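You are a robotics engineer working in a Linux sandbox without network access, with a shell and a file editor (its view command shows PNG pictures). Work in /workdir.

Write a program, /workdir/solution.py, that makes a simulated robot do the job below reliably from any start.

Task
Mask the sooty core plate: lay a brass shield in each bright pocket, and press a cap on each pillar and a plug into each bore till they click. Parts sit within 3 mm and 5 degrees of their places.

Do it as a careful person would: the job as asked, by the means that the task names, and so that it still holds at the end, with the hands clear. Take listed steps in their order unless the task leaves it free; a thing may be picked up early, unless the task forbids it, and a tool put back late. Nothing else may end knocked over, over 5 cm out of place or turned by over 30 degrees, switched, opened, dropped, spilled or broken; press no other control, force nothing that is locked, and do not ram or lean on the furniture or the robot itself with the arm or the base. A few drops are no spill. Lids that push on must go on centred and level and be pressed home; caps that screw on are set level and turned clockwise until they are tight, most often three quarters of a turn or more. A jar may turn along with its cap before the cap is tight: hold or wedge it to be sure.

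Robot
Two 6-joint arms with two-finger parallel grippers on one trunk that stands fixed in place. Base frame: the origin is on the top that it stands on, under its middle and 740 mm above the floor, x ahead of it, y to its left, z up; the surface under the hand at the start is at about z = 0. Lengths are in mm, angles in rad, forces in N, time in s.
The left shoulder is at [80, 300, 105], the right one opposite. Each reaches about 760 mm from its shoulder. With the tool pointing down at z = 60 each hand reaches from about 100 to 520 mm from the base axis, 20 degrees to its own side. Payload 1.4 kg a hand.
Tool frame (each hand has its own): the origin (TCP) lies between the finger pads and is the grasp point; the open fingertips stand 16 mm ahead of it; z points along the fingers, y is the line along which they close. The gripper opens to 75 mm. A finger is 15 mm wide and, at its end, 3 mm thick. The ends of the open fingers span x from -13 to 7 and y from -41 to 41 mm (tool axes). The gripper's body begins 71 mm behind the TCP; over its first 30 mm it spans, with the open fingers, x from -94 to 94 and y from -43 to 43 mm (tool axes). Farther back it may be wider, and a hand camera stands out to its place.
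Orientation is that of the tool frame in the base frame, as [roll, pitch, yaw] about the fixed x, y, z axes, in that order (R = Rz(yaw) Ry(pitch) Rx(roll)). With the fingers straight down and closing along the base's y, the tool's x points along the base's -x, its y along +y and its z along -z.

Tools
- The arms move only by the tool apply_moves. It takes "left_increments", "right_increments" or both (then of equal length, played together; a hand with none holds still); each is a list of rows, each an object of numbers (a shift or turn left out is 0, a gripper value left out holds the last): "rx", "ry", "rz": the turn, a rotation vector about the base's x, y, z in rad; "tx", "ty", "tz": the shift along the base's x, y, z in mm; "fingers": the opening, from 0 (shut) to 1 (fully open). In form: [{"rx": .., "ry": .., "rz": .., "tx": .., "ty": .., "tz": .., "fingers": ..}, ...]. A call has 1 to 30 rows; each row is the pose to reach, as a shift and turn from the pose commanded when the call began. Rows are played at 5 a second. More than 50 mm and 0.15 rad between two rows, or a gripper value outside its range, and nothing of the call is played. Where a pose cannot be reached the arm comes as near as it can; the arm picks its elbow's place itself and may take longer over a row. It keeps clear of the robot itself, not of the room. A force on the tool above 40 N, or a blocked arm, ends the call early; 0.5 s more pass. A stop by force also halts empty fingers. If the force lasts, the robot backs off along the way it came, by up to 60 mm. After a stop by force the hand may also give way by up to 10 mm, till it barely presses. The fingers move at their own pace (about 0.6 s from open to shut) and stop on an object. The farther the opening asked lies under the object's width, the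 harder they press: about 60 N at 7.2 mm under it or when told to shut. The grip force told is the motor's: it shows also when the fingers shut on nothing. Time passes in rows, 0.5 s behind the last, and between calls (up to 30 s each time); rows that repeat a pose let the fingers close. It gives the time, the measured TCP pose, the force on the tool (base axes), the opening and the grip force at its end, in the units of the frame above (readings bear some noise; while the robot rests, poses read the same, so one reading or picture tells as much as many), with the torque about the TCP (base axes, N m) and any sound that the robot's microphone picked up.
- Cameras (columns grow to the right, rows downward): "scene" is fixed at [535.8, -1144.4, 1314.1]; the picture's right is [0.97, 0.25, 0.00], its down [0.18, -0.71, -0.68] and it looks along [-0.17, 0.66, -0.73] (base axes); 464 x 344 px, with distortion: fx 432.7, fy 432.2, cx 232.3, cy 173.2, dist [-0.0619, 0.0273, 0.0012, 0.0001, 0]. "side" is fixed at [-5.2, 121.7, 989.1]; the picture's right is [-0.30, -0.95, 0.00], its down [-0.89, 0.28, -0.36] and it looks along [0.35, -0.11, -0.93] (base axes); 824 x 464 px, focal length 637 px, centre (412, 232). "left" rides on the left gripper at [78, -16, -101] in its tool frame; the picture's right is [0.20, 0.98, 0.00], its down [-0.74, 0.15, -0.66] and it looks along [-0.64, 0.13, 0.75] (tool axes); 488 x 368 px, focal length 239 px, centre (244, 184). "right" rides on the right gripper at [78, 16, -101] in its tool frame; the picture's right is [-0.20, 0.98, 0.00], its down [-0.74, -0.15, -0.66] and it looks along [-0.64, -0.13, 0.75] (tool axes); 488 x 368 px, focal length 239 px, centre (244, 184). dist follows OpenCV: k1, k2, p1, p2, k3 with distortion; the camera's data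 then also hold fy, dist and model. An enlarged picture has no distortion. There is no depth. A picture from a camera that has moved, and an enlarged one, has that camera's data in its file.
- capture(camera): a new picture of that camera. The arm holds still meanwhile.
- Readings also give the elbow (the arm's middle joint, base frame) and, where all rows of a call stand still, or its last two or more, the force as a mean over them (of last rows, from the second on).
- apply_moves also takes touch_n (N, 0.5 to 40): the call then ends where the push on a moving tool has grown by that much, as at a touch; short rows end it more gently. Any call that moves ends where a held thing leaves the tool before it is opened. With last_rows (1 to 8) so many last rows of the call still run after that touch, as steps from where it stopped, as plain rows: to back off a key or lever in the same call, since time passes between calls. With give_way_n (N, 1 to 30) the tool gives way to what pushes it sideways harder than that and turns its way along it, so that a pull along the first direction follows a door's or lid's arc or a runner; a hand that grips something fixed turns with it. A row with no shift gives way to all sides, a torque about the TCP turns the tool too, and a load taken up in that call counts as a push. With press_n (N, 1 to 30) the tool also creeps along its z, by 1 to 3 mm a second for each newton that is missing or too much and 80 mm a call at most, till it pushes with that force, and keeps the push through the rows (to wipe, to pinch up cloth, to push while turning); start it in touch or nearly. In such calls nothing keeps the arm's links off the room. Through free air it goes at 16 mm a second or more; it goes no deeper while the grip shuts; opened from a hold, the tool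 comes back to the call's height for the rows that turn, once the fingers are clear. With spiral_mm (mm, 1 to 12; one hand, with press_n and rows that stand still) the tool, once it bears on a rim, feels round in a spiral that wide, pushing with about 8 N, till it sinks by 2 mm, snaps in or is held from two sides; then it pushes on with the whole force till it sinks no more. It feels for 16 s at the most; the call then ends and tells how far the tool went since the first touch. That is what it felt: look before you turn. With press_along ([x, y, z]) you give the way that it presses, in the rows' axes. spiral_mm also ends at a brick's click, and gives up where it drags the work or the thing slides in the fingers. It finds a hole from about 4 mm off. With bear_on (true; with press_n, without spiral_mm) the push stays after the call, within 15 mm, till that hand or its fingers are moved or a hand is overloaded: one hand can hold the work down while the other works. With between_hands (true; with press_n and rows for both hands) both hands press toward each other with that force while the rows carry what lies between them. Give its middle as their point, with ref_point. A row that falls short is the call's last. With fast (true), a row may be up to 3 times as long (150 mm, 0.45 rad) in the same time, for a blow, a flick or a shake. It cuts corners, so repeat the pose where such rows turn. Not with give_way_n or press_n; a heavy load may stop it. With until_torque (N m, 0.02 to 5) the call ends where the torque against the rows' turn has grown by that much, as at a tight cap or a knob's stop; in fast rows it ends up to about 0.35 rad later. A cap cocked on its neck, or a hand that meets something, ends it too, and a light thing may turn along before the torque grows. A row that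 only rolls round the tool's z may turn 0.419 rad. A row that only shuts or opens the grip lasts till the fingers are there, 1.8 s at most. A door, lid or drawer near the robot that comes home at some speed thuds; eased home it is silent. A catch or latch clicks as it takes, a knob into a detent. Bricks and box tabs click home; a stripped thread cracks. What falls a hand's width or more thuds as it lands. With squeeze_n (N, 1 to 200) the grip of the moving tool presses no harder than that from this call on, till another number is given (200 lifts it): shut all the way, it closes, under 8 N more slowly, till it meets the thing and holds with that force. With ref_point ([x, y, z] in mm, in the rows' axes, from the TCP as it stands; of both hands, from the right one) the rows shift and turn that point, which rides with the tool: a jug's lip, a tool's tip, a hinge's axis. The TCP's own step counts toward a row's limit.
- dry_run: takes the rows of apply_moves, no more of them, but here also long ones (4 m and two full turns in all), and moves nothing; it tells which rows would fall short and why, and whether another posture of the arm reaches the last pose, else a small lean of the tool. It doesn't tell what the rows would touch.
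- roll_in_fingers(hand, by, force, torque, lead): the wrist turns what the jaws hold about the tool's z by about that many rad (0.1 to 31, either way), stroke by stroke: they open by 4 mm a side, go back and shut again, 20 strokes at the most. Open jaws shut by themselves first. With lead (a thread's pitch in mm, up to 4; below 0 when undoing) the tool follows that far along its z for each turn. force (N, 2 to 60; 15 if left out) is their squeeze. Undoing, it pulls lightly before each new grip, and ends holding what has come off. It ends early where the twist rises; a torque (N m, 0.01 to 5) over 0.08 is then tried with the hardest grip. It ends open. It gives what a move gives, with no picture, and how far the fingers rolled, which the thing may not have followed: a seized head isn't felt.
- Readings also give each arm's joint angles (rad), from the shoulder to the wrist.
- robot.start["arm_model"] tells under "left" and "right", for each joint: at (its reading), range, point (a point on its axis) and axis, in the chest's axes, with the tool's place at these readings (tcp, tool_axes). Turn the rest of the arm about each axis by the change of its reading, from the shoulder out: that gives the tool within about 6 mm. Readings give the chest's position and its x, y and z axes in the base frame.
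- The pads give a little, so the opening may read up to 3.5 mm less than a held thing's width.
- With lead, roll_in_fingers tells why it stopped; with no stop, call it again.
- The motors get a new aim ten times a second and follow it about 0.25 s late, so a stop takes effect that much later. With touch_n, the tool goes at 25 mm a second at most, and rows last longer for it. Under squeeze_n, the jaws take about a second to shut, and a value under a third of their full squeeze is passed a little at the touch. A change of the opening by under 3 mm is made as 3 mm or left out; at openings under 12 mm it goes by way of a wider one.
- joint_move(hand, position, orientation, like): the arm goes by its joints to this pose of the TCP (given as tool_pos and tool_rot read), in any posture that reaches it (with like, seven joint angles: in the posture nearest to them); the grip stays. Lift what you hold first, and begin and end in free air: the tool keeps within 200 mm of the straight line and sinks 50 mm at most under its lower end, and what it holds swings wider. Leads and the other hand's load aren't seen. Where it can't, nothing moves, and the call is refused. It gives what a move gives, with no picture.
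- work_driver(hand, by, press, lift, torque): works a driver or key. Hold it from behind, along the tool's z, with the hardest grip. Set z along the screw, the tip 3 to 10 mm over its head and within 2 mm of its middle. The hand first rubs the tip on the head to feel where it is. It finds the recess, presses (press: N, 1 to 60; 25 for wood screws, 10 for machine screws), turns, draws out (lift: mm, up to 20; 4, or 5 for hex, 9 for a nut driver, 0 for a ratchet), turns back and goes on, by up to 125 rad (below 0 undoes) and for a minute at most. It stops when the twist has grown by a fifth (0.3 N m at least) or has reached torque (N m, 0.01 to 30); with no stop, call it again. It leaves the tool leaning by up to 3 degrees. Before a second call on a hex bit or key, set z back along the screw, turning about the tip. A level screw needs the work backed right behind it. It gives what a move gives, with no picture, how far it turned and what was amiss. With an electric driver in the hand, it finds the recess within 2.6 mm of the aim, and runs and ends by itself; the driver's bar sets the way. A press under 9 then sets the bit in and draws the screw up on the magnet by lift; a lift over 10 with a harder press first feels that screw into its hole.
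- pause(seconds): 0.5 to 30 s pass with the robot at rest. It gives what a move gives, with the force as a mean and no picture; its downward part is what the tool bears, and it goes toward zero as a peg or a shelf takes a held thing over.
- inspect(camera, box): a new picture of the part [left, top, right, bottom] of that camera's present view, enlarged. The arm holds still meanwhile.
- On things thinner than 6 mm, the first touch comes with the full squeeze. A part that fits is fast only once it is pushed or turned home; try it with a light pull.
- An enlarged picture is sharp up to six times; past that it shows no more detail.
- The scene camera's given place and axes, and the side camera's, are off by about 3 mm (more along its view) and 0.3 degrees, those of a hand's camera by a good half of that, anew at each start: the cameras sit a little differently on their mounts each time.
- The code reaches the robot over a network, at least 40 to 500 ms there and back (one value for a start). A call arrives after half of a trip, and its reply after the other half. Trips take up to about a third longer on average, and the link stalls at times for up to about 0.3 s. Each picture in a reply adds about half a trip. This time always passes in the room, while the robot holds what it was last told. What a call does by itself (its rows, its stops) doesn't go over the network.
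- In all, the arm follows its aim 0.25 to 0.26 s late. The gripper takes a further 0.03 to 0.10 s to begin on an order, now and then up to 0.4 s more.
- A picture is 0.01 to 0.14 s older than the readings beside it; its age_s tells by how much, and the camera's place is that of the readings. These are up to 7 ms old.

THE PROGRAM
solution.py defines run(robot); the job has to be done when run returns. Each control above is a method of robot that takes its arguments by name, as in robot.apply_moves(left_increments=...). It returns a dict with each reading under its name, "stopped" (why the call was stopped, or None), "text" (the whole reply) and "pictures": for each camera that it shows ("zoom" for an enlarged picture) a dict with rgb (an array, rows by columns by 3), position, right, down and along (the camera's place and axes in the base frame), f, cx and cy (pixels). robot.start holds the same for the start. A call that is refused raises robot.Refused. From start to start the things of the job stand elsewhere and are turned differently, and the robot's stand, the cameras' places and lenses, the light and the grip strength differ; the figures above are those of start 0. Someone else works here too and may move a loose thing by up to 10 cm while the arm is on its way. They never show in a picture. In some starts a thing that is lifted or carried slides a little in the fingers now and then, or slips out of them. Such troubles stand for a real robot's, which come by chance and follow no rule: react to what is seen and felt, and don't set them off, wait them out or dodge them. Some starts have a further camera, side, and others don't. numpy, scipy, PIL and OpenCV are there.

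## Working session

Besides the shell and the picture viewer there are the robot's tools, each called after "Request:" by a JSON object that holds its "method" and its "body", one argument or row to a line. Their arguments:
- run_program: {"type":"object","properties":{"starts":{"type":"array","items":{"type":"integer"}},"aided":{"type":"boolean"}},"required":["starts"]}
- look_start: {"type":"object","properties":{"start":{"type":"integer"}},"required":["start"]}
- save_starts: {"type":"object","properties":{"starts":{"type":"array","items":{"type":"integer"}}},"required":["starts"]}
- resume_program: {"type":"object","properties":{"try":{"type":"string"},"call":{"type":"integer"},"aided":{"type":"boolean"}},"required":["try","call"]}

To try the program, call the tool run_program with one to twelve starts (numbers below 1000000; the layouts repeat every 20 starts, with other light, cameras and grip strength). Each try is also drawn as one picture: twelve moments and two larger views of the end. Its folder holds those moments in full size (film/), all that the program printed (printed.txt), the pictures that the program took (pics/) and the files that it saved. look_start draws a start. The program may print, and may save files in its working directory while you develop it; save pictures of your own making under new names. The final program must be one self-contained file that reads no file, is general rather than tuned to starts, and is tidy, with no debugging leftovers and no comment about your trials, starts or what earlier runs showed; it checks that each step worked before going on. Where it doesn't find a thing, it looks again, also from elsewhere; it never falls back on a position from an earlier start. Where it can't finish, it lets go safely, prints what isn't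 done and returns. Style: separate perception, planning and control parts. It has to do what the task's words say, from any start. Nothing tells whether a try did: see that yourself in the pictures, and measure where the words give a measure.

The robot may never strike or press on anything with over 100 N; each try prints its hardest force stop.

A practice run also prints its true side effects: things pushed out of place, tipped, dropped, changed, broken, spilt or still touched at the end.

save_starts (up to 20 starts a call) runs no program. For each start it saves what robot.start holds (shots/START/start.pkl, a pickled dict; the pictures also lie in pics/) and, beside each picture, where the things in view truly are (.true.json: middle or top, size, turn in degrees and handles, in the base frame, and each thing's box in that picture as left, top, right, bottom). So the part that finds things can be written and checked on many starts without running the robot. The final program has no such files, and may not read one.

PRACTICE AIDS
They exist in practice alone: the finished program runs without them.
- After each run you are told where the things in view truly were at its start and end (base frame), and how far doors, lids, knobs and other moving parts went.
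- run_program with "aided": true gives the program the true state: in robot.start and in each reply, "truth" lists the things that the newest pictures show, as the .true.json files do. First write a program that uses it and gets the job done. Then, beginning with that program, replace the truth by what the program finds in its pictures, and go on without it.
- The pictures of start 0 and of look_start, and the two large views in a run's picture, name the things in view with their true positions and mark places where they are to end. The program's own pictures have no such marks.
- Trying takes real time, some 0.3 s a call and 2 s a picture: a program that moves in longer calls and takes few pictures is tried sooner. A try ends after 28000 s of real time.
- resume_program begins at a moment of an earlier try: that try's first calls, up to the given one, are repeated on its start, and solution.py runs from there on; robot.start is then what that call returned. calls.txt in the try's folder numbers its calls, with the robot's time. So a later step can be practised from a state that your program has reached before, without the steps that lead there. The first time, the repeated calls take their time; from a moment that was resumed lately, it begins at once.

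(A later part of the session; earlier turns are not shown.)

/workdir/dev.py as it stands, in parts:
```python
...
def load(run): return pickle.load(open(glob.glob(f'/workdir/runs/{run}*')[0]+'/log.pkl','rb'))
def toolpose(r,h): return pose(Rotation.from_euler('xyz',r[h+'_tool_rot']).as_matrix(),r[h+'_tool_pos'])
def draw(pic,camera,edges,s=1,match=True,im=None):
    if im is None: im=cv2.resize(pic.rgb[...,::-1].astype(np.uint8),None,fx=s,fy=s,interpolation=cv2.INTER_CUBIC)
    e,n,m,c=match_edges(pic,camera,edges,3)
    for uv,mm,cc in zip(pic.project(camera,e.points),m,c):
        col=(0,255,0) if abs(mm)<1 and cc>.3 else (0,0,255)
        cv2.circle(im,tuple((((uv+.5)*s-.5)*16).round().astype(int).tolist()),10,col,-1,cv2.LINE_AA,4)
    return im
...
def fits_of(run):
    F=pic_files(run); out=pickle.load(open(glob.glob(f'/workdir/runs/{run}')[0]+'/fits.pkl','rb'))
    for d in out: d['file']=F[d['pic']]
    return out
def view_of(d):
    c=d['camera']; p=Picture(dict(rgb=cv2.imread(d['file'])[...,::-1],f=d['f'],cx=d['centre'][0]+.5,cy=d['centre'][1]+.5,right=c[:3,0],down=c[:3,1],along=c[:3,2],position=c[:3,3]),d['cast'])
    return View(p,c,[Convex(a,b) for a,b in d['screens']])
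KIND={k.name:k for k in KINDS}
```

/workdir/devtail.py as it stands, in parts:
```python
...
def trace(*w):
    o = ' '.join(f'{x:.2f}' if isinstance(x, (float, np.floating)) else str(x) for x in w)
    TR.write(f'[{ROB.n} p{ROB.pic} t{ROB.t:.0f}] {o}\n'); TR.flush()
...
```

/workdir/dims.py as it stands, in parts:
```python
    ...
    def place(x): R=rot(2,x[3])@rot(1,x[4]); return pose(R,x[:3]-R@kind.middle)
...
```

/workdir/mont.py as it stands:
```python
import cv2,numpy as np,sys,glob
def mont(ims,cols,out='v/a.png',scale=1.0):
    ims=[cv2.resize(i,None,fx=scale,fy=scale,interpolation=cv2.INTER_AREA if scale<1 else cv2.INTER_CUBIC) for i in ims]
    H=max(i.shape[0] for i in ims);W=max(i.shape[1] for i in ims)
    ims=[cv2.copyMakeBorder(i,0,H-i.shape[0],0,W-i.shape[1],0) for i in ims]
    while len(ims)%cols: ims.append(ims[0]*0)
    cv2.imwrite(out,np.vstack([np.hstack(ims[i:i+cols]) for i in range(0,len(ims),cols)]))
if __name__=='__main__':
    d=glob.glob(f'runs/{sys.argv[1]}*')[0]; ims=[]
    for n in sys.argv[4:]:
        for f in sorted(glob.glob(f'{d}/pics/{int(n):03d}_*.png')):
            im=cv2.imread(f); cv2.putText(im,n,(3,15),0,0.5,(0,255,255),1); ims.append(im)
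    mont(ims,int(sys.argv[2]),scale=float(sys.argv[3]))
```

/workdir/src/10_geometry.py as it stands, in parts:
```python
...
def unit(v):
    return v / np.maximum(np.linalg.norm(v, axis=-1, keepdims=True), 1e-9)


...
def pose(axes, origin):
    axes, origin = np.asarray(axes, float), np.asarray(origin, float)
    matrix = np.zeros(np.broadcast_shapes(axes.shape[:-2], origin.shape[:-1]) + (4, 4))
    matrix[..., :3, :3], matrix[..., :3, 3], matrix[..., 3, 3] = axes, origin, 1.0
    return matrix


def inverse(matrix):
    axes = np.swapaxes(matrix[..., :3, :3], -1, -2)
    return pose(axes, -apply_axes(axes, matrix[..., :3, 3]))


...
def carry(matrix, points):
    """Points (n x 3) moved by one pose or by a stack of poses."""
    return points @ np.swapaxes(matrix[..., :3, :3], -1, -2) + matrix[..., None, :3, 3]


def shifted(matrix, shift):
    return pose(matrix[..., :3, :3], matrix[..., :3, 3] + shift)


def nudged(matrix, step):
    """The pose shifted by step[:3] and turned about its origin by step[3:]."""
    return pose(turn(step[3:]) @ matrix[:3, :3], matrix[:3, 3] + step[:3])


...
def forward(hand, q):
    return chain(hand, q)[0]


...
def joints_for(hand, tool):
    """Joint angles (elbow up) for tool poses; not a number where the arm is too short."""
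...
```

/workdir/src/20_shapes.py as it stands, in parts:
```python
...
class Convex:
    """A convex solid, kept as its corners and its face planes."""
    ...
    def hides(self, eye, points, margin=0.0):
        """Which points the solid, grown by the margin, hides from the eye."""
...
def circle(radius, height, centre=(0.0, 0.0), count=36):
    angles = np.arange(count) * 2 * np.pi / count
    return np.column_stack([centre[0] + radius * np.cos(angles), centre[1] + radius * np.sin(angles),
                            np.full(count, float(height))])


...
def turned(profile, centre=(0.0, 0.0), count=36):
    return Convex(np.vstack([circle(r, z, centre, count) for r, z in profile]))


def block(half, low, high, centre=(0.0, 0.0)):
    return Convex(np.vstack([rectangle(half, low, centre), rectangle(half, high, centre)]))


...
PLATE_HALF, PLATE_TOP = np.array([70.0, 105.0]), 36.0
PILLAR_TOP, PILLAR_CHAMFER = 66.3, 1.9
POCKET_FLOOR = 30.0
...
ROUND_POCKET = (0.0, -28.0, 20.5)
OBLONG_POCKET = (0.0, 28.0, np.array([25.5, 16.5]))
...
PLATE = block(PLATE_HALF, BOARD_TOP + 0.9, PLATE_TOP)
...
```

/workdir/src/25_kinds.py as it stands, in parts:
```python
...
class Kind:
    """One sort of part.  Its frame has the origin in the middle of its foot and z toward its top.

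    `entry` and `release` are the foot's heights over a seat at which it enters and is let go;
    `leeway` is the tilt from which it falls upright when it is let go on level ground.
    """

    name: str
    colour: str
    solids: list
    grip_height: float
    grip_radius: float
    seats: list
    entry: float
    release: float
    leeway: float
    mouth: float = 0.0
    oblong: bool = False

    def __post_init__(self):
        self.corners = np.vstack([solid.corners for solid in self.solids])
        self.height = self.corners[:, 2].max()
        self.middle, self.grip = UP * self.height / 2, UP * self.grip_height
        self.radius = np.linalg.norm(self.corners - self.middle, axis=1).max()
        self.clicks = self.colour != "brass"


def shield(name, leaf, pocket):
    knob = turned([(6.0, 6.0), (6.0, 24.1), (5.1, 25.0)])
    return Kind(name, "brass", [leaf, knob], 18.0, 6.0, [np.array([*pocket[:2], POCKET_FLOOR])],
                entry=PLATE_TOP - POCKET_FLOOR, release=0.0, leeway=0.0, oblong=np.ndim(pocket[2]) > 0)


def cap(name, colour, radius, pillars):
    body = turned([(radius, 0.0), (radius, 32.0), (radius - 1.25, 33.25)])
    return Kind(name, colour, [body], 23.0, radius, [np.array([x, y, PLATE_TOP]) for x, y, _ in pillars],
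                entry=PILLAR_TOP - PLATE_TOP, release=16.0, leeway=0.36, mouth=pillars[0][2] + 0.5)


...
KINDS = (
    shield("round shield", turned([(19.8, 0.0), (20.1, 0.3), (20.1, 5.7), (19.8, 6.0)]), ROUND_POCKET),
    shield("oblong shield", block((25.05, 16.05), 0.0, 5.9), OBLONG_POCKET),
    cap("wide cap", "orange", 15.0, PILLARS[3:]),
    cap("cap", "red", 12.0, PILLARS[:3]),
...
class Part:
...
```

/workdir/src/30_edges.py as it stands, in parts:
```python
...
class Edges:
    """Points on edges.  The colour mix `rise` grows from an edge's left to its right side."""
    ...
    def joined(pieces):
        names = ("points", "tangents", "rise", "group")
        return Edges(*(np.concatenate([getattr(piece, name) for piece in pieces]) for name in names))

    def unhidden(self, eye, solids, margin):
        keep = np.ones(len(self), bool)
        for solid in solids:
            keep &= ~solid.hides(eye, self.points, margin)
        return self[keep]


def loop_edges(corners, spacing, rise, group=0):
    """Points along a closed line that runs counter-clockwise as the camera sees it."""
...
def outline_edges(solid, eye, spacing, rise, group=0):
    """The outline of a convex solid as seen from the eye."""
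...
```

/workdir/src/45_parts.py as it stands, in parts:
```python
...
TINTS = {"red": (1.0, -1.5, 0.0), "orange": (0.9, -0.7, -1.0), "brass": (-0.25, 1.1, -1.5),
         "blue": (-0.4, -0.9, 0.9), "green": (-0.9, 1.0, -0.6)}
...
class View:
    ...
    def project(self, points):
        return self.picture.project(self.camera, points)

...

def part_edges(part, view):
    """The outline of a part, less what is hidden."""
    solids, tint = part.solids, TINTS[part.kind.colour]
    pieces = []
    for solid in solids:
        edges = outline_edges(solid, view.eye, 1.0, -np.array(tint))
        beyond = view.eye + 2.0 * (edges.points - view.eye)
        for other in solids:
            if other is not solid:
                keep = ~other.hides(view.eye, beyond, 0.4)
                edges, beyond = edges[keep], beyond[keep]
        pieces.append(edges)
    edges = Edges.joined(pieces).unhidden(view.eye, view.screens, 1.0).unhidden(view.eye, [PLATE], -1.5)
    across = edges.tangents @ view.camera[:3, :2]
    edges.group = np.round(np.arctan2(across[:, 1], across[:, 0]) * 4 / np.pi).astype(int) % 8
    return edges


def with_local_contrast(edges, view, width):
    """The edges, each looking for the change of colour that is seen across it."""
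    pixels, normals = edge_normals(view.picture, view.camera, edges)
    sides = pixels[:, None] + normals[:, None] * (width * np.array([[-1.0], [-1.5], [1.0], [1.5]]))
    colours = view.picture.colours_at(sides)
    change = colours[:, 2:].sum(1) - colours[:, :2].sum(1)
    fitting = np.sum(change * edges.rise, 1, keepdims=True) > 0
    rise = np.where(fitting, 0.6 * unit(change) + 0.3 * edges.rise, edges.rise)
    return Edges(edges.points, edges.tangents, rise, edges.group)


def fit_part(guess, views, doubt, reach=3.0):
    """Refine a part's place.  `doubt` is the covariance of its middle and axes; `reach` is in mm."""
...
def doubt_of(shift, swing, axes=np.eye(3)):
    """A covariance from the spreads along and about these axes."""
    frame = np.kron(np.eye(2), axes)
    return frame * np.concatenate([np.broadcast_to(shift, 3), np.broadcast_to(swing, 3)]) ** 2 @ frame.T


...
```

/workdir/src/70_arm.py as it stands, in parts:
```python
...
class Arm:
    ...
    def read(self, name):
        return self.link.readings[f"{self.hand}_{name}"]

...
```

View /workdir/v/a.png

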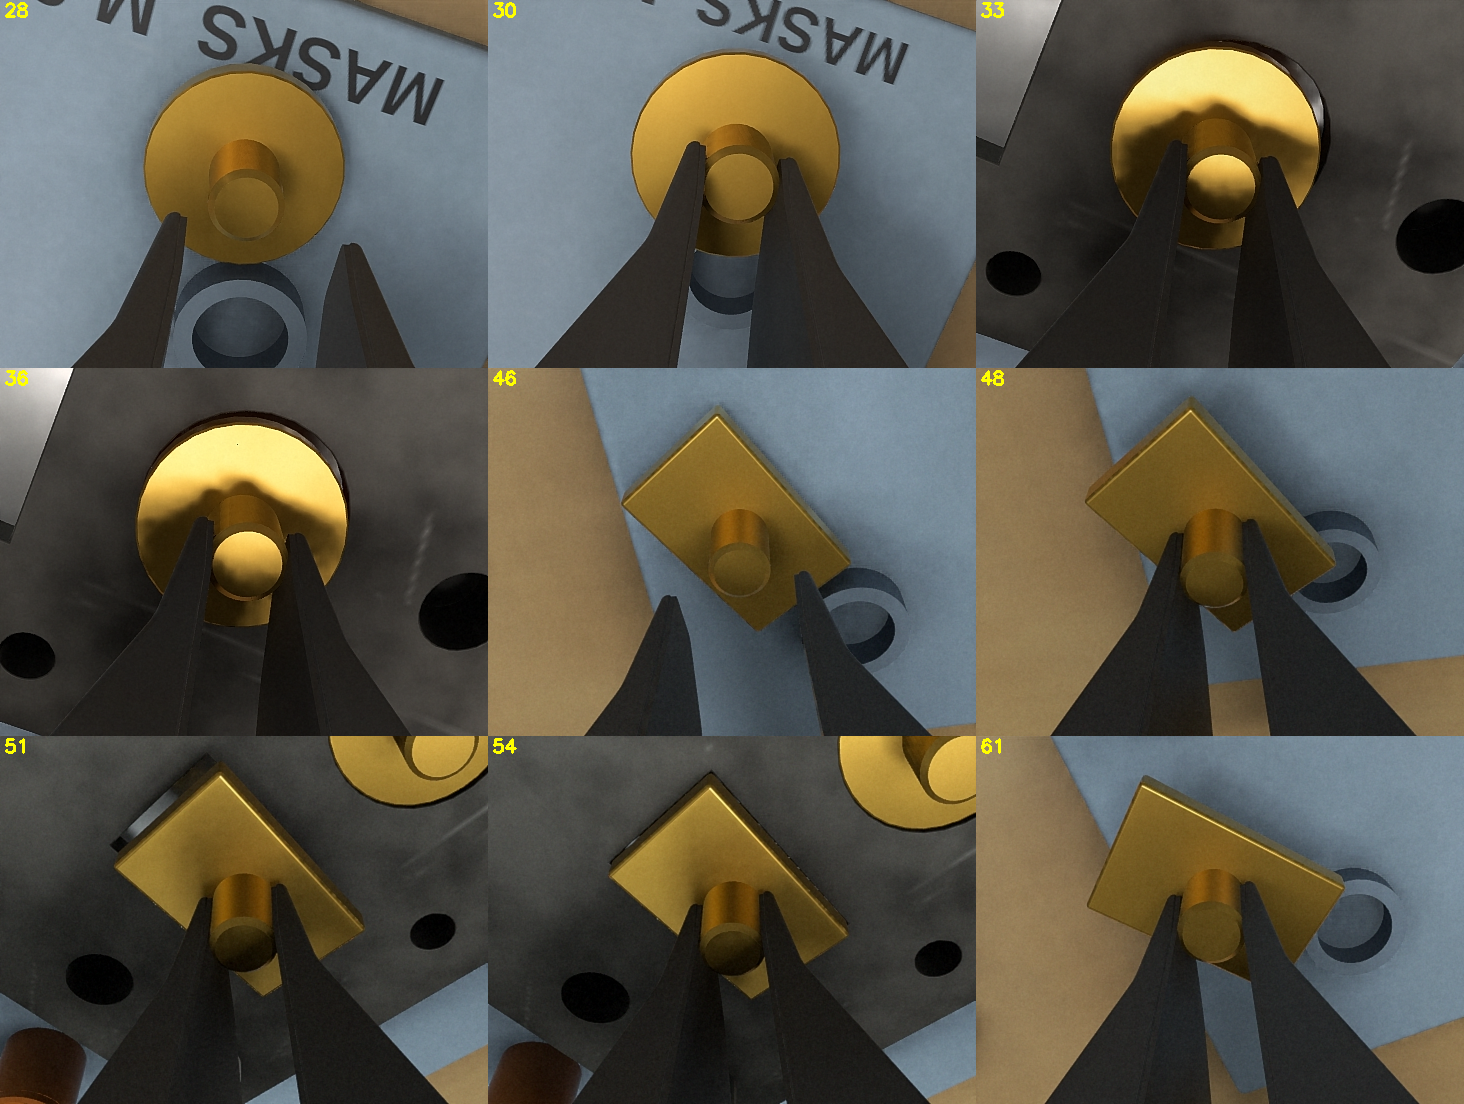

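```bash
cd /workdir; cat > hi1.py <<'EOF'
from dev import *
L=load(sys.argv[1]); a,b=int(sys.argv[2]),int(sys.argv[3]); h=sys.argv[4]
np.set_printoptions(precision=1,suppress=True,linewidth=200)
aim=None;prev=None
for i,(n,k,r) in enumerate(L):
    if h+'_tool_pos' not in r: continue
    T=toolpose(r,h); q=joints_for(h,T)
    if n=='joint_move' and k['hand']==h: aim=pose(Rotation.from_euler('xyz',k['orientation']).as_matrix(),k['position'])
    if n=='apply_moves' and h+'_increments' in k:
        row=k[h+'_increments'][-1]; aim=nudged(aim,np.array([row[x] for x in ('tx','ty','tz','rx','ry','rz')]))
        if a<=i<=b:
            qa=joints_for(h,aim); print(i,len(k[h+'_increments']),'lead',1e3*(qa-prev),'moved',1e3*(q-prev),'pos',T[:3,3],'F',np.array(r[h+'_force']))
    prev=q
EOF
python hi1.py 011 53 112 left; python hi1.py 011 300 332 left
```

```text
54 3 lead [ 19.1 -25.6  29.9 -38.5  38.5  17.5] moved [ 11.3  -5.8  22.5 -28.3  17.1   7.7] pos [372.3 -48.   75.1] F [ 1.8 -2.3 -0.5]
55 1 lead [ -0.  -15.4   0.   -0.   11.7 -17.4] moved [ -0.    1.4  -0.2   1.5   4.3 -11.3] pos [372.8 -47.8  74.8] F [ 2.4 -3.  -1.2]
56 1 lead [ -0.  -16.7   0.   -0.   -0.  -11.9] moved [-3.6 -2.6  2.6 -0.3 -2.1 -5.6] pos [373.6 -46.7  75.1] F [ 4.5 -6.4  0.3]
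57 1 lead [ -0.   -0.  -10.4  -0.   -0.   15.9] moved [-1.5  3.2  1.  -0.6 -2.   4. ] pos [373.7 -46.1  73.3] F [ 0.8 -1.3 -0.1]
58 1 lead [  0.  -21.2   0.  -12.9  -0.   14.3] moved [ 2.  -3.7  3.9 -4.7  0.4 10.1] pos [373.1 -46.5  74. ] F [ 2.5 -4.3 -0.7]
59 1 lead [ -0.  -17.9   0.  -10.8  -0.   -0. ] moved [ 0.  -0.4  1.4 -1.4 -0.1 -2. ] pos [373.1 -46.6  73.8] F [ 0.7 -0.4 -0.8]
60 1 lead [ -0.  -20.8   0.  -12.2  -0.    9.1] moved [-0.2  1.1 -3.4 -1.3 -2.3  5.1] pos [373.4 -47.4  74.1] F [ 1.3 -2.5 -1.5]
61 1 lead [ -0.  -22.2   0.   -0.   11.7  -0. ] moved [-0.5 -0.2  0.1  1.9  2.7 -2.1] pos [373.7 -46.7  74.3] F [ 1.7 -3.  -1.3]
62 1 lead [ -0.  -24.9   0.   -0.   -0.  -14.3] moved [ -0.9  -4.7   3.7  -0.4  -2.4 -12. ] pos [373.5 -46.6  75.2] F [ 2.7 -7.   0.7]
63 1 lead [-0.  -0.  -8.7 -0.   9.4 -0. ] moved [ 1.   3.4 -3.1  3.   3.2  1.6] pos [373.5 -46.5  74.7] F [-0.3  0.  -1.1]
64 1 lead [-0.  -0.  -9.3 -0.  -0.  13. ] moved [-0.6  1.1  0.1  0.5 -2.7  4.6] pos [373.2 -46.2  74. ] F [-3.9  5.7 -2.7]
65 1 lead [ -0.  -16.5   0.  -10.    8.9  -0. ] moved [-1.1 -3.9  2.8 -1.3  0.3 -1.5] pos [373.5 -45.7  75. ] F [ 0.8 -2.  -0.8]
66 1 lead [ -0.  -15.3   0.  -12.4  -0.   11.5] moved [ 1.1  1.5 -1.5 -0.5  0.8  5. ] pos [373.4 -46.1  74.8] F [ 1.3 -2.2 -0.8]
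70 1 lead [-0.  -0.  -9.6 -0.  16.  -0. ] moved [  0.1   2.2 -10.4   6.2   2.5  -0.2] pos [374.2 -46.7  76.7] F [-2.2  4.6 -2. ]
71 1 lead [ 0.  15.1  0.  -0.  14.2  6.7] moved [-0.8  6.5  2.   0.4 -1.3  0.6] pos [373.9 -45.9  73.2] F [-3.2  3.9 -1.2]
72 1 lead [ -0.  -21.4   0.   -0.   17.  -18.5] moved [ -0.4  -1.8  -0.7  -0.2   1.6 -17.6] pos [374.6 -46.6  74.3] F [ 1.6 -1.5 -2. ]
73 1 lead [ -0.  -17.    0.   -0.   14.3  11.5] moved [-0.1 -1.   2.8 -3.2 -0.6  2.6] pos [374.6 -46.6  74. ] F [ 0.4 -2.8 -0.5]
74 1 lead [ -0.  -20.4   0.   -0.   15.9   8.5] moved [-0.3 -0.9 -0.2  1.  -0.  -0.3] pos [374.6 -46.4  74.4] F [ 0.5 -1.4 -1.6]
75 1 lead [ -0.  -22.4   0.   -0.   16.7  -0. ] moved [ 1.7 -0.2  0.2 -0.5  1.9  0.6] pos [374.3 -46.8  74.6] F [ 2.4 -2.5  0. ]
76 1 lead [ -0.  -24.7   0.   -0.   16.6  -0. ] moved [-1.3 -2.4  0.2  0.5  1.5 -0.5] pos [374.9 -46.2  75.7] F [ 0.1 -1.2 -0.6]
77 1 lead [ -0.  -23.5   0.   -0.   15.4 -11.3] moved [ 2.6 -9.  16.1 -5.4  0.7 -6. ] pos [372.9 -45.3  75.4] F [ 0.4 -1.1 -1.5]
78 1 lead [ -0.  -15.1   0.  -17.4  10.6  12.2] moved [-2.1  0.8 -2.3 -5.  -1.3  7.6] pos [374.3 -45.8  75.7] F [ 3.5 -5.2  0.8]
79 1 lead [ -0.  -14.4   0.  -10.9  10.8  10.2] moved [-0.   1.2  0.3 -0.6  1.3  7. ] pos [374.4 -45.4  75.2] F [-0.1 -0.1 -0.5]
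80 1 lead [ -0.   -0.  -10.2  -0.    9.8  -0. ] moved [ 2.2 -2.2  4.8 -4.8  0.3 -0.2] pos [373.7 -46.1  75. ] F [ 2.1 -3.7  0.8]
81 1 lead [ -0.    0.  -11.8  -0.   10.9  11.6] moved [-0.3  0.6 -0.7  1.1 -1.8  1.8] pos [373.5 -46.   74.8] F [-1.5  1.9 -1.3]
85 1 lead [-0.   0.  -9.9 -0.   9.9  7.9] moved [ 0.1  0.3  0.1 -0.4  1.   2.1] pos [373.6 -45.9  74.7] F [-1.2  1.9 -1.2]
86 1 lead [ -0.    0.  -11.3  -0.   10.3   9.3] moved [ 3.   1.6 -6.6  2.8  2.4  3.6] pos [373.3 -47.2  75.9] F [-0.6  1.5 -0.9]
87 1 lead [-0.  -0.   0.  -0.  10.2  6.4] moved [-0.2 -1.5  1.6 -1.  -2.4  1.5] pos [373.  -47.2  76. ] F [ 0.3 -1.3  0.1]
88 1 lead [ -0.    0.   -0.   -0.   13.3 -10.6] moved [-0.7  1.1 -0.5  5.5  1.  -4.6] pos [372.8 -46.1  75.6] F [-1.3  2.1 -1.3]
89 1 lead [ -0.   -0.    0.  -11.5  11.1  -0. ] moved [ -0.2  -2.5   6.3 -11.2   0.7   0.5] pos [373.6 -46.9  75.3] F [ 1.7 -3.8  0.6]
90 1 lead [ -0.  -14.9   0.   -0.   10.9 -10.2] moved [-0.9 -3.4  5.2 -3.1 -0.4 -7. ] pos [373.7 -46.6  75.4] F [ 1.1 -3.3 -0.6]
91 1 lead [ -0.  -14.6   0.   -0.   11.6 -14. ] moved [ 0.8  0.5 -0.8  1.   0.3 -6.9] pos [373.5 -47.1  75.4] F [ 2.5 -5.7  0.1]
92 1 lead [ -0.  -14.4   0.   -0.   11.6  -6.9] moved [-0.1  2.1 -2.2  2.2  0.7  1.2] pos [373.6 -46.9  75.1] F [ 1.1 -1.8 -0.7]
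93 1 lead [ -0.  -17.1   0.   -0.   12.2  -0. ] moved [-0.4 -2.6  3.5 -2.9 -0.7 -0.7] pos [373.6 -46.8  75.3] F [ 0.7 -1.8 -0.9]
94 1 lead [ -0.  -19.7   0.   -0.   14.3 -13.6] moved [ 0.6  1.1 -2.2  2.2  0.4 -4.2] pos [373.5 -47.1  75.4] F [ 1.1 -1.1 -1.6]
95 1 lead [ -0.  -21.6   0.   -0.   15.3  -0. ] moved [-0.3 -1.8  2.6 -2.4 -0.6  1.4] pos [373.5 -47.   75.5] F [ 2.3 -2.9  0.4]
96 1 lead [ -0.  -22.4   0.   -0.   16.3 -13.2] moved [ 1.8 -3.8  8.3 -6.1  2.7 -3.4] pos [373.  -47.1  75.2] F [ 1.1 -1.  -1. ]
100 1 lead [ -0.   22.    0.  -13.2   8.3  14.4] moved [ 1.8  7.3 -0.1 -4.7 -0.3 12. ] pos [372.7 -47.9  72.1] F [ 0.9 -1.5  1.3]
101 1 lead [-0.  16.4  0.  -9.4 12.2 11.6] moved [ 1.7  7.2  1.  -0.8  0.4  0.9] pos [372.  -48.1  68.7] F [-1.   1.8 -0.3]
102 1 lead [ -0.  -19.4   0.  -10.8  17.   13.7] moved [ 0.2 -2.4  0.6 -1.6  0.8 10.4] pos [372.1 -47.9  69.7] F [ 0.6 -0.3 -0.7]
103 1 lead [-0.  -0.  -9.  -0.  14.8 10.4] moved [-1.4 -2.3  5.  -4.7 -0.7 -0.8] pos [372.5 -47.5  69.4] F [ 1.3 -1.  -0.1]
104 1 lead [ -0.  -18.8   0.   -9.9  16.5  -0. ] moved [-1.   3.2 -5.   3.5  0.6 -0.7] pos [373.1 -47.4  69.3] F [-1.9  2.3 -2.4]
105 1 lead [ -0.  -21.    0.   -0.   16.9  10.1] moved [ 1.3 -1.1  0.9 -1.1  0.6  5. ] pos [372.7 -47.6  69.6] F [ 1.8 -2.5 -1.4]
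106 1 lead [ -0.  -23.1   0.   -0.   17.9  -9.3] moved [ 1.5 -1.4  0.3  0.2  0.8 -3.6] pos [372.3 -48.1  70.2] F [ 3.9 -6.2 -0.6]
107 1 lead [ -0.  -22.9   0.   -0.   18.6  -0. ] moved [-0.1 -0.5 -0.8  1.2 -0.  -0.1] pos [372.3 -48.   70.6] F [ 1.6 -3.4 -1.2]
108 1 lead [ -0.    0.    0.   -0.   19.  -10.5] moved [-0.8 -0.8  5.6 -4.1  1.3 -4.6] pos [372.6 -47.5  69.6] F [ 2.1 -1.6 -0.4]
109 1 lead [ -0.  -24.4   0.  -13.4  17.2  10.7] moved [-0.4 -5.2  5.6 -5.8  0.3  4.6] pos [372.8 -47.3  70.5] F [ 3.7 -5.7  0.8]
110 1 lead [-0.   0.  -7.5 -0.  12.6 -0. ] moved [-0.9  3.1 -0.6 -0.1 -1.3 -0.5] pos [373.  -47.2  69.2] F [ 2.  -4.   0.1]
111 1 lead [ -0.  -19.    0.   -0.   14.8 -10.8] moved [-0.7 -0.9  1.6 -0.1  0.2 -7.5] pos [373.2 -47.   69.2] F [ 0.6  0.1 -1.2]
112 3 lead [ 11.3  21.9  14.4 -21.8  24.6  27.2] moved [ 10.6   0.6   8.8 -11.   19.2  22.1] pos [371.9 -48.   68.2] F [ 0.8 -1.8  3.2]
301 3 lead [  5.9  29.7  22.7 -43.  -33.6  -7.9] moved [  1.1  14.2  22.7 -30.9 -17.3 -13.9] pos [418.2  64.   90.9] F [0.5 1.3 0.3]
302 1 lead [  0.    0.   -0.  -18.6 -17.9  16.6] moved [-1.2  0.9 -3.2 -5.  -3.4  4.6] pos [420.1  63.8  91.7] F [ 1.5  0.  -0.4]
303 1 lead [  0.    0.   -0.  -11.1 -15.   13.6] moved [-1.   0.7 -0.6  1.5  0.1 -1.1] pos [420.2  64.2  91.6] F [-0.6  0.3  0. ]
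304 1 lead [  0.   18.6  -0.  -12.2 -20.   12.8] moved [-1.5  6.3  1.9 -4.2 -7.3  6.1] pos [420.9  64.1  89.8] F [-4.7  0.2  0. ]
305 1 lead [  6.1 -19.7  -0.   -8.8   0.    9.6] moved [ 4.1 -2.6  2.6 -7.3 -0.1  1. ] pos [420.5  62.5  90.1] F [ 2.4  0.1 -0.5]
306 1 lead [  0.  -16.6  -0.    9.8 -13.3   7.4] moved [-3.2 -1.2  5.1  2.4 -4.2  4.6] pos [420.   63.6  90.1] F [-0.8 -0.3 -0.3]
307 1 lead [  5.8 -21.4  -0.  -12.   10.5  10.6] moved [ 2.7 -1.7 -0.9 -6.7  8.8  2.8] pos [420.7  63.   89.5] F [ 3.5  0.5 -0.8]
308 1 lead [  6.3 -20.9  -0.    0.    0.    7.9] moved [ 2.1 -0.8 -0.3  0.6 -0.1  2.4] pos [420.3  62.2  89.9] F [ 4.2  0.4 -0.3]
309 1 lead [  0.  -20.   -0.   10.1 -13.6   0. ] moved [-0.4 -4.   5.3 -3.  -2.1  2.2] pos [419.8  62.3  90.5] F [ 3.3 -0.7 -0.6]
310 1 lead [  0.  -16.8  -0.   -8.1 -11.1   6.6] moved [-0.   0.6 -0.   0.2 -0.   0.7] pos [419.8  62.3  90.3] F [-0.9 -0.7 -0.7]
311 1 lead [  0.  -19.5  -0.   -9.6 -12.4   0. ] moved [-1.  -0.6 -1.4 -2.3 -1.9 -2.1] pos [420.6  62.4  91.1] F [ 3.4 -0.4 -0.5]
312 1 lead [  0.  -20.2  -0.   11.6 -13.    0. ] moved [-0.6 -1.3  1.8  2.9 -1.1  1.5] pos [420.   62.7  91.4] F [ 2.6 -0.2 -0.7]
313 1 lead [  0.  -15.2  -0.   -8.4 -10.    0. ] moved [ 0.8  1.1 -2.3 -2.5  1.  -1.2] pos [420.6  62.3  91.3] F [ 3.3  0.  -0.4]
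317 1 lead [  0.  -20.7  -0.    0.   18.8   8.4] moved [-0.1 -2.9  2.4 -4.4 13.8  5.6] pos [421.1  63.3  89.7] F [ 4.   0.4 -0.4]
318 1 lead [  0.  -20.   -0.    8.5   0.    6.6] moved [-0.1 -3.4  0.8  2.8 -0.2  5.1] pos [420.8  63.4  90.9] F [ 5.6  0.5 -0.9]
319 1 lead [  0.  -17.1  -0.    0.    0.    0. ] moved [ 2.2 -1.8  1.9 -1.5  0.9  1.9] pos [420.2  62.7  91. ] F [-1.9  0.  -0.2]
320 1 lead [  0.  -20.2  -0.  -10.6  10.9   0. ] moved [-2.1 -1.7  2.3 -4.7  5.  -0.7] pos [420.9  63.8  90.3] F [ 3.3  0.1 -1.1]
321 1 lead [  0.  -17.4  -0.    0.  -10.    7.8] moved [-0.1 -1.5  3.5 -1.4 -0.1  2.9] pos [420.5  63.9  90.1] F [-2.3  0.  -0.8]
322 1 lead [  0.  -20.1  -0.  -11.4 -11.3   7.7] moved [-0.1 -2.7  2.7 -3.9 -0.1  3.5] pos [420.7  63.9  90.5] F [ 0.7  1.5 -2.1]
323 1 lead [  0.  -16.7  -0.   -9.5 -10.1   0. ] moved [-0.   2.3 -3.3  3.3  0.1 -3. ] pos [420.8  63.9  90.4] F [-0.8  0.6 -1.1]
324 1 lead [  0.  -18.9  -0.    0.  -11.2   7.7] moved [-0.4 -6.9  7.4 -8.6 -0.4  9. ] pos [421.   64.   91.3] F [ 3.4  0.3 -0.3]
325 1 lead [  0.  -14.6  -0.   -8.9 -10.1  -6.3] moved [ 1.   0.1 -0.4 -4.3  0.1 -1.9] pos [421.4  63.5  91.3] F [ 0.7  0.9 -0.2]
326 1 lead [  0.  -14.7  -0.    9.   -9.5   0. ] moved [-0.3  1.8 -3.1  9.5  0.1 -3. ] pos [420.6  63.8  91.4] F [ 1.5 -0.2 -1. ]
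330 1 lead [  0.   24.1  -0.  -11.2 -10.6 -15.7] moved [  0.7   5.4   4.2 -11.9  -1.8  -5.9] pos [420.9  63.3  88.5] F [ 0.  -0.4  1.5]
331 1 lead [ 0.  16.8 -0.   0.  -9.4 -8.1] moved [ 0.   2.2 -3.2  3.9  0.1 -2.2] pos [420.9  63.3  88.4] F [-0.3  0.1  0.9]
332 3 lead [  6.5  45.6  17.7 -34.6   9.1 -22.9] moved [  1.1  28.1  19.5 -34.3   0.8 -17.9] pos [419.8  63.2  72.7] F [-1.7  1.1 -0.4]
```

```bash
cd /workdir; awk '/^==/{s=$2} /shield|plug|cap/{ if ($0 !~ /\] -?[0-9.]+ (0|90) \[12.0/) print s, $0 }' layouts.txt; grep -v "shield\|plug\|cap\|^==\|core plate\|kit board" layouts.txt | awk '{$1=$1};1' | cut -c1-70 | sort | uniq -c | sort -rn | head -20; grep "core plate" layouts.txt | sort | uniq -c
```

```text
1     pillar cap [520.0, -106.0, 17.0] [24.0, 24.0, 33.0] -2.0 114 [-1.0, 35.0]
3     wide pillar cap [532.0, -12.0, 15.0] [30.0, 30.0, 33.0] 92.0 90 [-3.0, 32.0]
6     small bore plug [463.0, -74.0, 14.0] [20.0, 20.0, 29.0] -26.0 108 [0.0, 28.0]
8     small bore plug [531.0, -121.0, 10.0] [20.0, 20.0, 29.0] -2.0 90 [-3.0, 23.0]
8     wide pillar cap [544.0, 159.0, 15.0] [30.0, 30.0, 33.0] 97.0 90 [-3.0, 32.0]
9     pillar cap [273.0, 66.0, 24.0] [24.0, 24.0, 33.0] -3.0 90 [10.0, 38.0]
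9     pillar cap [345.0, 288.0, 24.0] [24.0, 24.0, 33.0] 40.0 90 [7.0, 41.0]
9     pillar cap [429.0, -138.0, 24.0] [24.0, 24.0, 33.0] -29.0 90 [8.0, 40.0]
9     small bore plug [331.0, -176.0, 22.0] [20.0, 20.0, 29.0] -15.0 90 [10.0, 34.0]
10     wide pillar cap [538.0, 81.0, 15.0] [30.0, 30.0, 33.0] 95.0 90 [-5.0, 35.0]
11     wide pillar cap [478.0, 16.0, 15.0] [30.0, 30.0, 33.0] -91.0 90 [-3.0, 33.0]
13     wide pillar cap [539.0, -28.0, 15.0] [30.0, 30.0, 33.0] 86.0 89 [-4.0, 33.0]
14     pillar cap [468.0, 266.0, 24.0] [24.0, 24.0, 33.0] -42.0 90 [10.0, 38.0]
14     pillar cap [482.0, -110.0, 24.0] [24.0, 24.0, 33.0] 6.0 90 [10.0, 38.0]
14     small bore plug [255.0, -202.0, 22.0] [20.0, 20.0, 29.0] 24.0 90 [10.0, 34.0]
14     small bore plug [404.0, -181.0, 22.0] [20.0, 20.0, 29.0] -120.0 90 [11.0, 33.0]
15     pillar cap [405.0, 265.0, 24.0] [24.0, 24.0, 33.0] 126.0 90 [10.0, 38.0]
15     pillar cap [496.0, -179.0, 24.0] [24.0, 24.0, 33.0] -96.0 90 [9.0, 38.0]
17     pillar cap [224.0, 195.0, 24.0] [24.0, 24.0, 33.0] -84.0 90 [10.0, 38.0]
17     pillar cap [468.0, -105.0, 17.0] [24.0, 24.0, 33.0] 22.0 115 [-4.0, 38.0]
17     small bore plug [225.0, -277.0, 22.0] [20.0, 20.0, 29.0] -42.0 90 [11.0, 33.0]
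17     small bore plug [447.0, 48.0, 22.0] [20.0, 20.0, 29.0] 122.0 90 [10.0, 34.0]
18     pillar cap [479.0, -25.0, 17.0] [24.0, 24.0, 33.0] 24.0 180 [0.0, 33.0]
18     wide pillar cap [484.0, -214.0, 15.0] [30.0, 30.0, 33.0] 89.0 90 [-5.0, 35.0]
      9 blue t-shirt [343.0, -521.0, 46.0] None None None None
      2 folded blue t-shirt [398.0, -694.0, 9.0] [286.0, 372.0, 20.0] -91.0 0 
      2 folded blue t-shirt [381.0, -699.0, 29.0] [286.0, 372.0, 20.0] -89.0 0
      2 blue t-shirt [343.0, -421.0, 46.0] None None None None
      2 blue t-shirt [293.0, -521.0, 46.0] None None None None
      2 blue t-shirt [293.0, -471.0, 46.0] None None None None
      1 blue t-shirt [343.0, -571.0, 46.0] None None None None
      1 blue t-shirt [343.0, -471.0, 46.0] None None None None
      1 blue t-shirt [293.0, -621.0, 46.0] None None None None
      1 blue t-shirt [293.0, -571.0, 46.0] None None None None
      1 blue t-shirt [243.0, -521.0, 46.0] None None None None
      1     sooty core plate [272.0, -20.0, 39.0] [210.0, 140.0, 54.0] -90.0 0 [12.0, 66.0]
      1     sooty core plate [322.0, -120.0, 39.0] [210.0, 140.0, 54.0] -90.0 0 [12.0, 66.0]
      2     sooty core plate [322.0, -20.0, 39.0] [210.0, 140.0, 54.0] -90.0 0 [12.0, 66.0]
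      1     sooty core plate [322.0, -70.0, 39.0] [210.0, 140.0, 54.0] -90.0 0 [12.0, 66.0]
      2     sooty core plate [322.0, 30.0, 39.0] [210.0, 140.0, 54.0] -90.0 0 [12.0, 66.0]
      9     sooty core plate [372.0, -20.0, 39.0] [210.0, 140.0, 54.0] -90.0 0 [12.0, 66.0]
      1     sooty core plate [372.0, -70.0, 39.0] [210.0, 140.0, 54.0] -90.0 0 [12.0, 66.0]
      1     sooty core plate [372.0, 30.0, 39.0] [210.0, 140.0, 54.0] -90.0 0 [12.0, 66.0]
      2     sooty core plate [372.0, 80.0, 39.0] [210.0, 140.0, 54.0] -90.0 0 [12.0, 66.0]
```

```bash
cd /workdir; cat > hi2.py <<'EOF'
from dev import *
L=load('011'); h='left'
np.set_printoptions(precision=1,suppress=True,linewidth=200)
prev=None
for i in range(54,72):
    n,k,r=L[i]
    if h+'_tool_pos' not in r: continue
    q=joints_for(h,toolpose(r,h)); j=np.delete(r[h+'_joint angles'],2)
    if prev is not None: print(i,n[:5],1e3*(q-prev[0]),1e3*(j-prev[1]),1e3*(q-j), r['right_tool_pos'])
    prev=(q,j)
print(L[60][2]['left_tool_pos'],L[60][2]['left_tool_rot'],L[60][2]['left_joint angles'])
EOF
python hi2.py
```

```text
55 apply [ -0.    1.4  -0.2   1.5   4.3 -11.3] [ -2.   0.   2.   0.   3. -13.] [ 0.4  1.5 -2.6  1.7  0.6  1.1] [319.3, -477.1, 194.0]
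56 apply [-3.6 -2.6  2.6 -0.3 -2.1 -5.6] [-4. -2.  1.  0. -1. -3.] [ 0.7  0.9 -1.   1.4 -0.5 -1.5] [319.3, -477.1, 194.0]
57 apply [-1.5  3.2  1.  -0.6 -2.   4. ] [ 0.  2.  2.  0. -4.  3.] [-0.7  2.  -2.   0.8  1.4 -0.5] [319.2, -477.1, 194.0]
58 apply [ 2.  -3.7  3.9 -4.7  0.4 10.1] [ 0. -2.  0. -4.  0.  9.] [1.3 0.4 1.9 0.  1.8 0.6] [319.2, -477.1, 194.0]
59 apply [ 0.  -0.4  1.4 -1.4 -0.1 -2. ] [0. 2. 0. 0. 0. 0.] [ 1.3 -2.   3.3 -1.3  1.8 -1.4] [319.2, -477.1, 193.9]
60 apply [-0.2  1.1 -3.4 -1.3 -2.3  5.1] [ 0. -2.  0. -3.  0.  4.] [ 1.1  1.1 -0.1  0.4 -0.5 -0.3] [319.2, -477.1, 193.9]
61 apply [-0.5 -0.2  0.1  1.9  2.7 -2.1] [ 0.  0.  0.  3.  2. -2.] [ 0.6  0.9  0.  -0.7  0.2 -0.4] [319.2, -477.1, 193.9]
62 apply [ -0.9  -4.7   3.7  -0.4  -2.4 -12. ] [ -1.  -3.   4.  -2.  -2. -12.] [ 0.6 -0.8 -0.3  0.9 -0.2 -0.5] [319.2, -477.1, 193.9]
63 apply [ 1.   3.4 -3.1  3.   3.2  1.6] [1. 2. 0. 2. 2. 0.] [ 0.7  0.6 -3.3  2.   1.   1.1] [319.1, -477.1, 193.9]
64 apply [-0.6  1.1  0.1  0.5 -2.7  4.6] [ 0.  1. -2.  2. -2.  7.] [ 0.1  0.7 -1.2  0.5  0.4 -1.3] [319.1, -477.1, 193.9]
65 apply [-1.1 -3.9  2.8 -1.3  0.3 -1.5] [ 0. -3.  2. -2.  2. -2.] [-1.  -0.2 -0.4  1.2 -1.4 -0.7] [319.1, -477.1, 193.9]
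66 apply [ 1.1  1.5 -1.5 -0.5  0.8  5. ] [ 0.  2.  0. -2. -2.  3.] [ 0.1 -0.7 -1.9  2.7  1.5  1.2] [319.1, -477.1, 193.9]
70 apply [  0.1   2.2 -10.4   6.2   2.5  -0.2] [  0.   1. -13.   9.   4.   0.] [ 0.2  0.5  0.7 -0.1  0.   1.1] [319.1, -477.1, 193.9]
71 apply [-0.8  6.5  2.   0.4 -1.3  0.6] [0. 6. 4. 0. 0. 2.] [-0.6  1.  -1.3  0.3 -1.3 -0.3] [319.1, -477.1, 193.9]
[373.4, -47.4, 74.1] [-3.131, -0.174, 0.271] [0.984, 0.682, 0.0, 1.15, 1.264, 1.74, -1.888]
```

```bash
cd /workdir; cat > hi3.py <<'EOF'
from dev import *
import re
X=[];Y=[]
for run in ('011_start0','010_start0','009_start1','009_start8'):
  L=pickle.load(open(f'runs/{run}/log.pkl','rb'))
  for line in open(f'runs/{run}/trace.txt'):
    m=re.match(r'\[(\d+) .*?\] look (\w+) (\S+) (\S+) \[(.*)\]',line)
    if not m or float(m[3])<.6 or float(m[4])<150: continue
    i=int(m[1]); h=m[2]
    while h+'_tool_pos' not in L[i][2]: i-=1
    r=L[i][2]; T=toolpose(r,h); F=forward(h,np.delete(r[h+'_joint angles'],2))
    X.append(F[:3,3]-T[:3,3]); Y.append(np.array(m[5].split(),float))
X=np.array(X);Y=np.array(Y); ok=np.linalg.norm(Y,axis=1)<3; X=X[ok];Y=Y[ok]
print(len(X),X.mean(0),X.std(0),Y.std(0)); X-=X.mean(0)
for a in range(3):
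    c=X[:,a]@Y[:,a]/(X[:,a]@X[:,a]); print(a,c,Y[:,a].std()/np.sqrt(X[:,a]@X[:,a]),(Y[:,a]-c*X[:,a]).std())
EOF
python hi3.py
```

```text
64 [-0.052 -0.005 -0.048] [0.221 0.219 0.284] [0.296 0.291 0.197]
0 0.2833081743662252 0.16717557613951015 0.28882067248221394
1 0.36476114077441 0.16621406600424377 0.2799262481701318
2 -0.09682146581268837 0.08647741452763946 0.19459994789827387
```

```bash
cd /workdir; cp -r src src_v1; python - <<'EOF'
import re
def sub(f,a,b):
    s=open(f).read(); assert a in s,(f,a); open(f,'w').write(s.replace(a,b))
f='src/25_kinds.py'
sub(f,'''    `leeway` is the tilt from which it falls upright when it is let go on level ground.
''','''    `leeway` is the tilt from which it falls upright when it is let go on level ground;
    `face` is the outline of a shield's upper face.
''')
sub(f,'''    oblong: bool = False

''','''    oblong: bool = False
    face: np.ndarray = None

''')
sub(f,'''def shield(name, leaf, pocket):
    knob = turned([(6.0, 6.0), (6.0, 24.1), (5.1, 25.0)])
    return Kind(name, "brass", [leaf, knob], 18.0, 6.0, [np.array([*pocket[:2], POCKET_FLOOR])],
                entry=PLATE_TOP - POCKET_FLOOR, release=0.0, leeway=0.0, oblong=np.ndim(pocket[2]) > 0)
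''','''def shield(name, pocket):
    oblong = np.ndim(pocket[2]) > 0
    outline, size = rectangle if oblong else circle, pocket[2] - 0.5
    leaf = Convex(np.vstack([outline(size, 0.0), outline(size, 6.0)]))
    knob = turned([(7.0, 6.0), (7.0, 23.9), (5.9, 25.0)])
    return Kind(name, "brass", [leaf, knob], 18.0, 7.0, [np.array([*pocket[:2], POCKET_FLOOR])],
                entry=PLATE_TOP - POCKET_FLOOR, release=0.0, leeway=0.0, oblong=oblong, face=outline(size, 5.7))
''')
sub(f,'''    shield("round shield", turned([(19.8, 0.0), (20.1, 0.3), (20.1, 5.7), (19.8, 6.0)]), ROUND_POCKET),
    shield("oblong shield", block((25.05, 16.05), 0.0, 5.9), OBLONG_POCKET),
''','''    shield("round shield", ROUND_POCKET),
    shield("oblong shield", OBLONG_POCKET),
''')
sub(f,'''    return Kind(name, colour, [body], 23.0, radius, [np.array([x, y, PLATE_TOP]) for x, y, _ in pillars],
                entry=PILLAR_TOP - PLATE_TOP, release=16.0, leeway=0.36, mouth=pillars[0][2] + 0.5)''','''    foot = PLATE_TOP + 1.1
    return Kind(name, colour, [body], 23.0, radius, [np.array([x, y, foot]) for x, y, _ in pillars],
                entry=PILLAR_TOP - foot, release=15.0, leeway=0.36, mouth=pillars[0][2] + 0.5)''')
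f='src/45_parts.py'
sub(f,'''def part_edges(part, view):
    """The outline of a part, less what is hidden."""
    solids, tint = part.solids, TINTS[part.kind.colour]
    pieces = []
    for solid in solids:
        edges = outline_edges(solid, view.eye, 1.0, -np.array(tint))
        beyond = view.eye + 2.0 * (edges.points - view.eye)
        for other in solids:
            if other is not solid:
                keep = ~other.hides(view.eye, beyond, 0.4)
                edges, beyond = edges[keep], beyond[keep]
        pieces.append(edges)
    edges = Edges.joined(pieces).unhidden(view.eye, view.screens, 1.0).unhidden(view.eye, [PLATE], -1.5)
''','''def part_outline(part, eye):
    """The outline of a part.  A shield's sides mirror what is round them, so its upper faces are taken."""
    kind, solids, tint = part.kind, part.solids, np.array(TINTS[part.kind.colour])
    if kind.face is not None and unit(eye - part.middle) @ part.place[:3, 2] > 0.3:
        face = loop_edges(carry(part.place, kind.face), 1.0, -tint).unhidden(eye, solids[1:], 0.6)
        return Edges.joined([face, loop_edges(carry(part.place, circle(5.9, kind.height)), 1.0, np.zeros(3))])
    pieces = []
    for solid in solids:
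        edges = outline_edges(solid, eye, 1.0, -tint)
        beyond = eye + 2.0 * (edges.points - eye)
        for other in solids:
            if other is not solid:
                keep = ~other.hides(eye, beyond, 0.4)
                edges, beyond = edges[keep], beyond[keep]
        pieces.append(edges)
    return Edges.joined(pieces)


def part_edges(part, view):
    """The outline of a part, less what is hidden."""
    edges = part_outline(part, view.eye).unhidden(view.eye, view.screens, 1.0).unhidden(view.eye, [PLATE], -1.5)
''')
sub(f,"fitting = np.sum(change * edges.rise, 1, keepdims=True) > 0","fitting = np.sum(change * edges.rise, 1, keepdims=True) >= 0")
EOF
cat > sh2.py <<'EOF'
from dev import *
np.set_printoptions(precision=2,suppress=True,linewidth=200)
D=[d for d in fits_of(sys.argv[1]) if 'shield' in d['kind']]
ims=[]; rng=np.random.default_rng(0)
for d in D:
    v=view_of(d); k=KIND[d['kind']]; R=[]
    for t in range(6):
        g=Part(k,shifted(d['guess'],rng.normal(size=3)*(t>0)*1.2))
        f=fit_part(g,[v],doubt_of(4.0,0.1),4.0); R.append(f)
    f=R[0]; T=d['camera']@inverse(np.eye(4))
    cam=[(r.place[:3,3]-v.eye)@v.camera[:3,:3] for r in R]
    print(d['pic'],d['who'][:3],d['kind'][:3],'foot',f.place[:3,3],'tilt %.1f share %.2f'%(np.degrees(f.tilt),f.share),'cam',cam[0],'spread',np.std(cam,0))
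    if str(d['pic']) in sys.argv[2:]:
        c=v.project(f.middle); im=draw(v.picture,v.camera,with_local_contrast(part_edges(f,v),v,3),2)
        x,y=(2*c).astype(int); ims.append(im[max(y-300,0):y+260,max(x-280,0):x+280])
if ims: mont(ims,3)
EOF
python sh2.py 011_start0 28 30 33 48 51 61
```

```text
28 fin rou foot [-94.68 260.21  12.72] tilt 0.6 share 0.53 cam [ -2.34 -39.27 183.06] spread [0.   0.   0.03]
30 see rou foot [-94.23 260.17  44.  ] tilt 3.3 share 0.66 cam [  0.17 -21.45 154.23] spread [0.02 0.   0.07]
33 see rou foot [ -0.95 -25.24  38.82] tilt 7.6 share 0.49 cam [ -0.3  -22.71 154.5 ] spread [0.01 0.01 0.05]
36 see rou foot [ -1.37 -27.58  36.93] tilt 6.7 share 0.56 cam [ -0.34 -22.65 154.61] spread [0.   0.   0.01]
39 see rou foot [ -0.16 -26.68  37.79] tilt 5.8 share 0.46 cam [ -0.4  -22.73 154.09] spread [0.   0.   0.02]
42 see rou foot [  0.17 -26.79  37.96] tilt 5.8 share 0.49 cam [ -0.45 -22.7  154.06] spread [0.01 0.   0.04]
44 fin rou foot [ -0.17 -28.02  31.13] tilt 2.6 share 0.57 cam [  1.98 -37.91 178.91] spread [0.01 0.   0.01]
46 fin obl foot [  49.86 -301.46   10.09] tilt 1.2 share 0.54 cam [ -1.86 -43.81 174.94] spread [0.01 0.01 0.07]
48 see obl foot [  48.16 -301.62   40.3 ] tilt 0.5 share 0.62 cam [ -1.84 -24.74 144.92] spread [0.   0.   0.01]
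51 see obl foot [-0.72 24.45 45.47] tilt 4.0 share 0.53 cam [ -2.11 -25.08 146.79] spread [0.05 0.03 0.37]
54 see obl foot [ 3.65 24.27 41.67] tilt 1.7 share 0.63 cam [ -1.7  -24.9  136.72] spread [0.   0.   0.01]
56 fin obl foot [  48.5  -300.48   10.97] tilt 1.1 share 0.51 cam [ -2.01 -48.16 171.66] spread [0.01 0.06 0.43]
59 fin obl foot [  47.81 -300.96   10.24] tilt 1.0 share 0.49 cam [ -1.64 -45.27 171.53] spread [1.3  0.43 2.27]
61 see obl foot [  45.63 -302.01   44.03] tilt 4.7 share 0.48 cam [ -1.67 -24.52 146.16] spread [0.   0.   0.02]
63 fin obl foot [  45.62 -302.83   10.7 ] tilt 0.9 share 0.64 cam [ -0.57 -40.16 177.46] spread [0.   0.   0.01]
66 fin obl foot [  45.24 -302.76   12.58] tilt 0.4 share 0.55 cam [  0.03 -46.79 170.98] spread [0.   0.   0.01]
68 see obl foot [  43.82 -304.01   42.16] tilt 3.0 share 0.80 cam [ -1.41 -24.87 150.43] spread [0.21 0.22 0.94]
71 see obl foot [-4.43 29.01 42.42] tilt 6.7 share 0.53 cam [ -0.84 -26.94 146.91] spread [0.02 0.14 2.87]
74 see obl foot [-0.5  31.27 39.81] tilt 6.2 share 0.34 cam [ -0.54 -27.4  145.55] spread [0.17 0.38 3.73]
77 see obl foot [-0.81 30.49 37.21] tilt 4.9 share 0.49 cam [ -0.94 -27.   147.17] spread [0.   0.01 0.14]
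79 fin obl foot [-0.47 28.7  32.31] tilt 2.7 share 0.57 cam [ -1.59 -47.29 171.41] spread [0.75 0.92 1.64]
```

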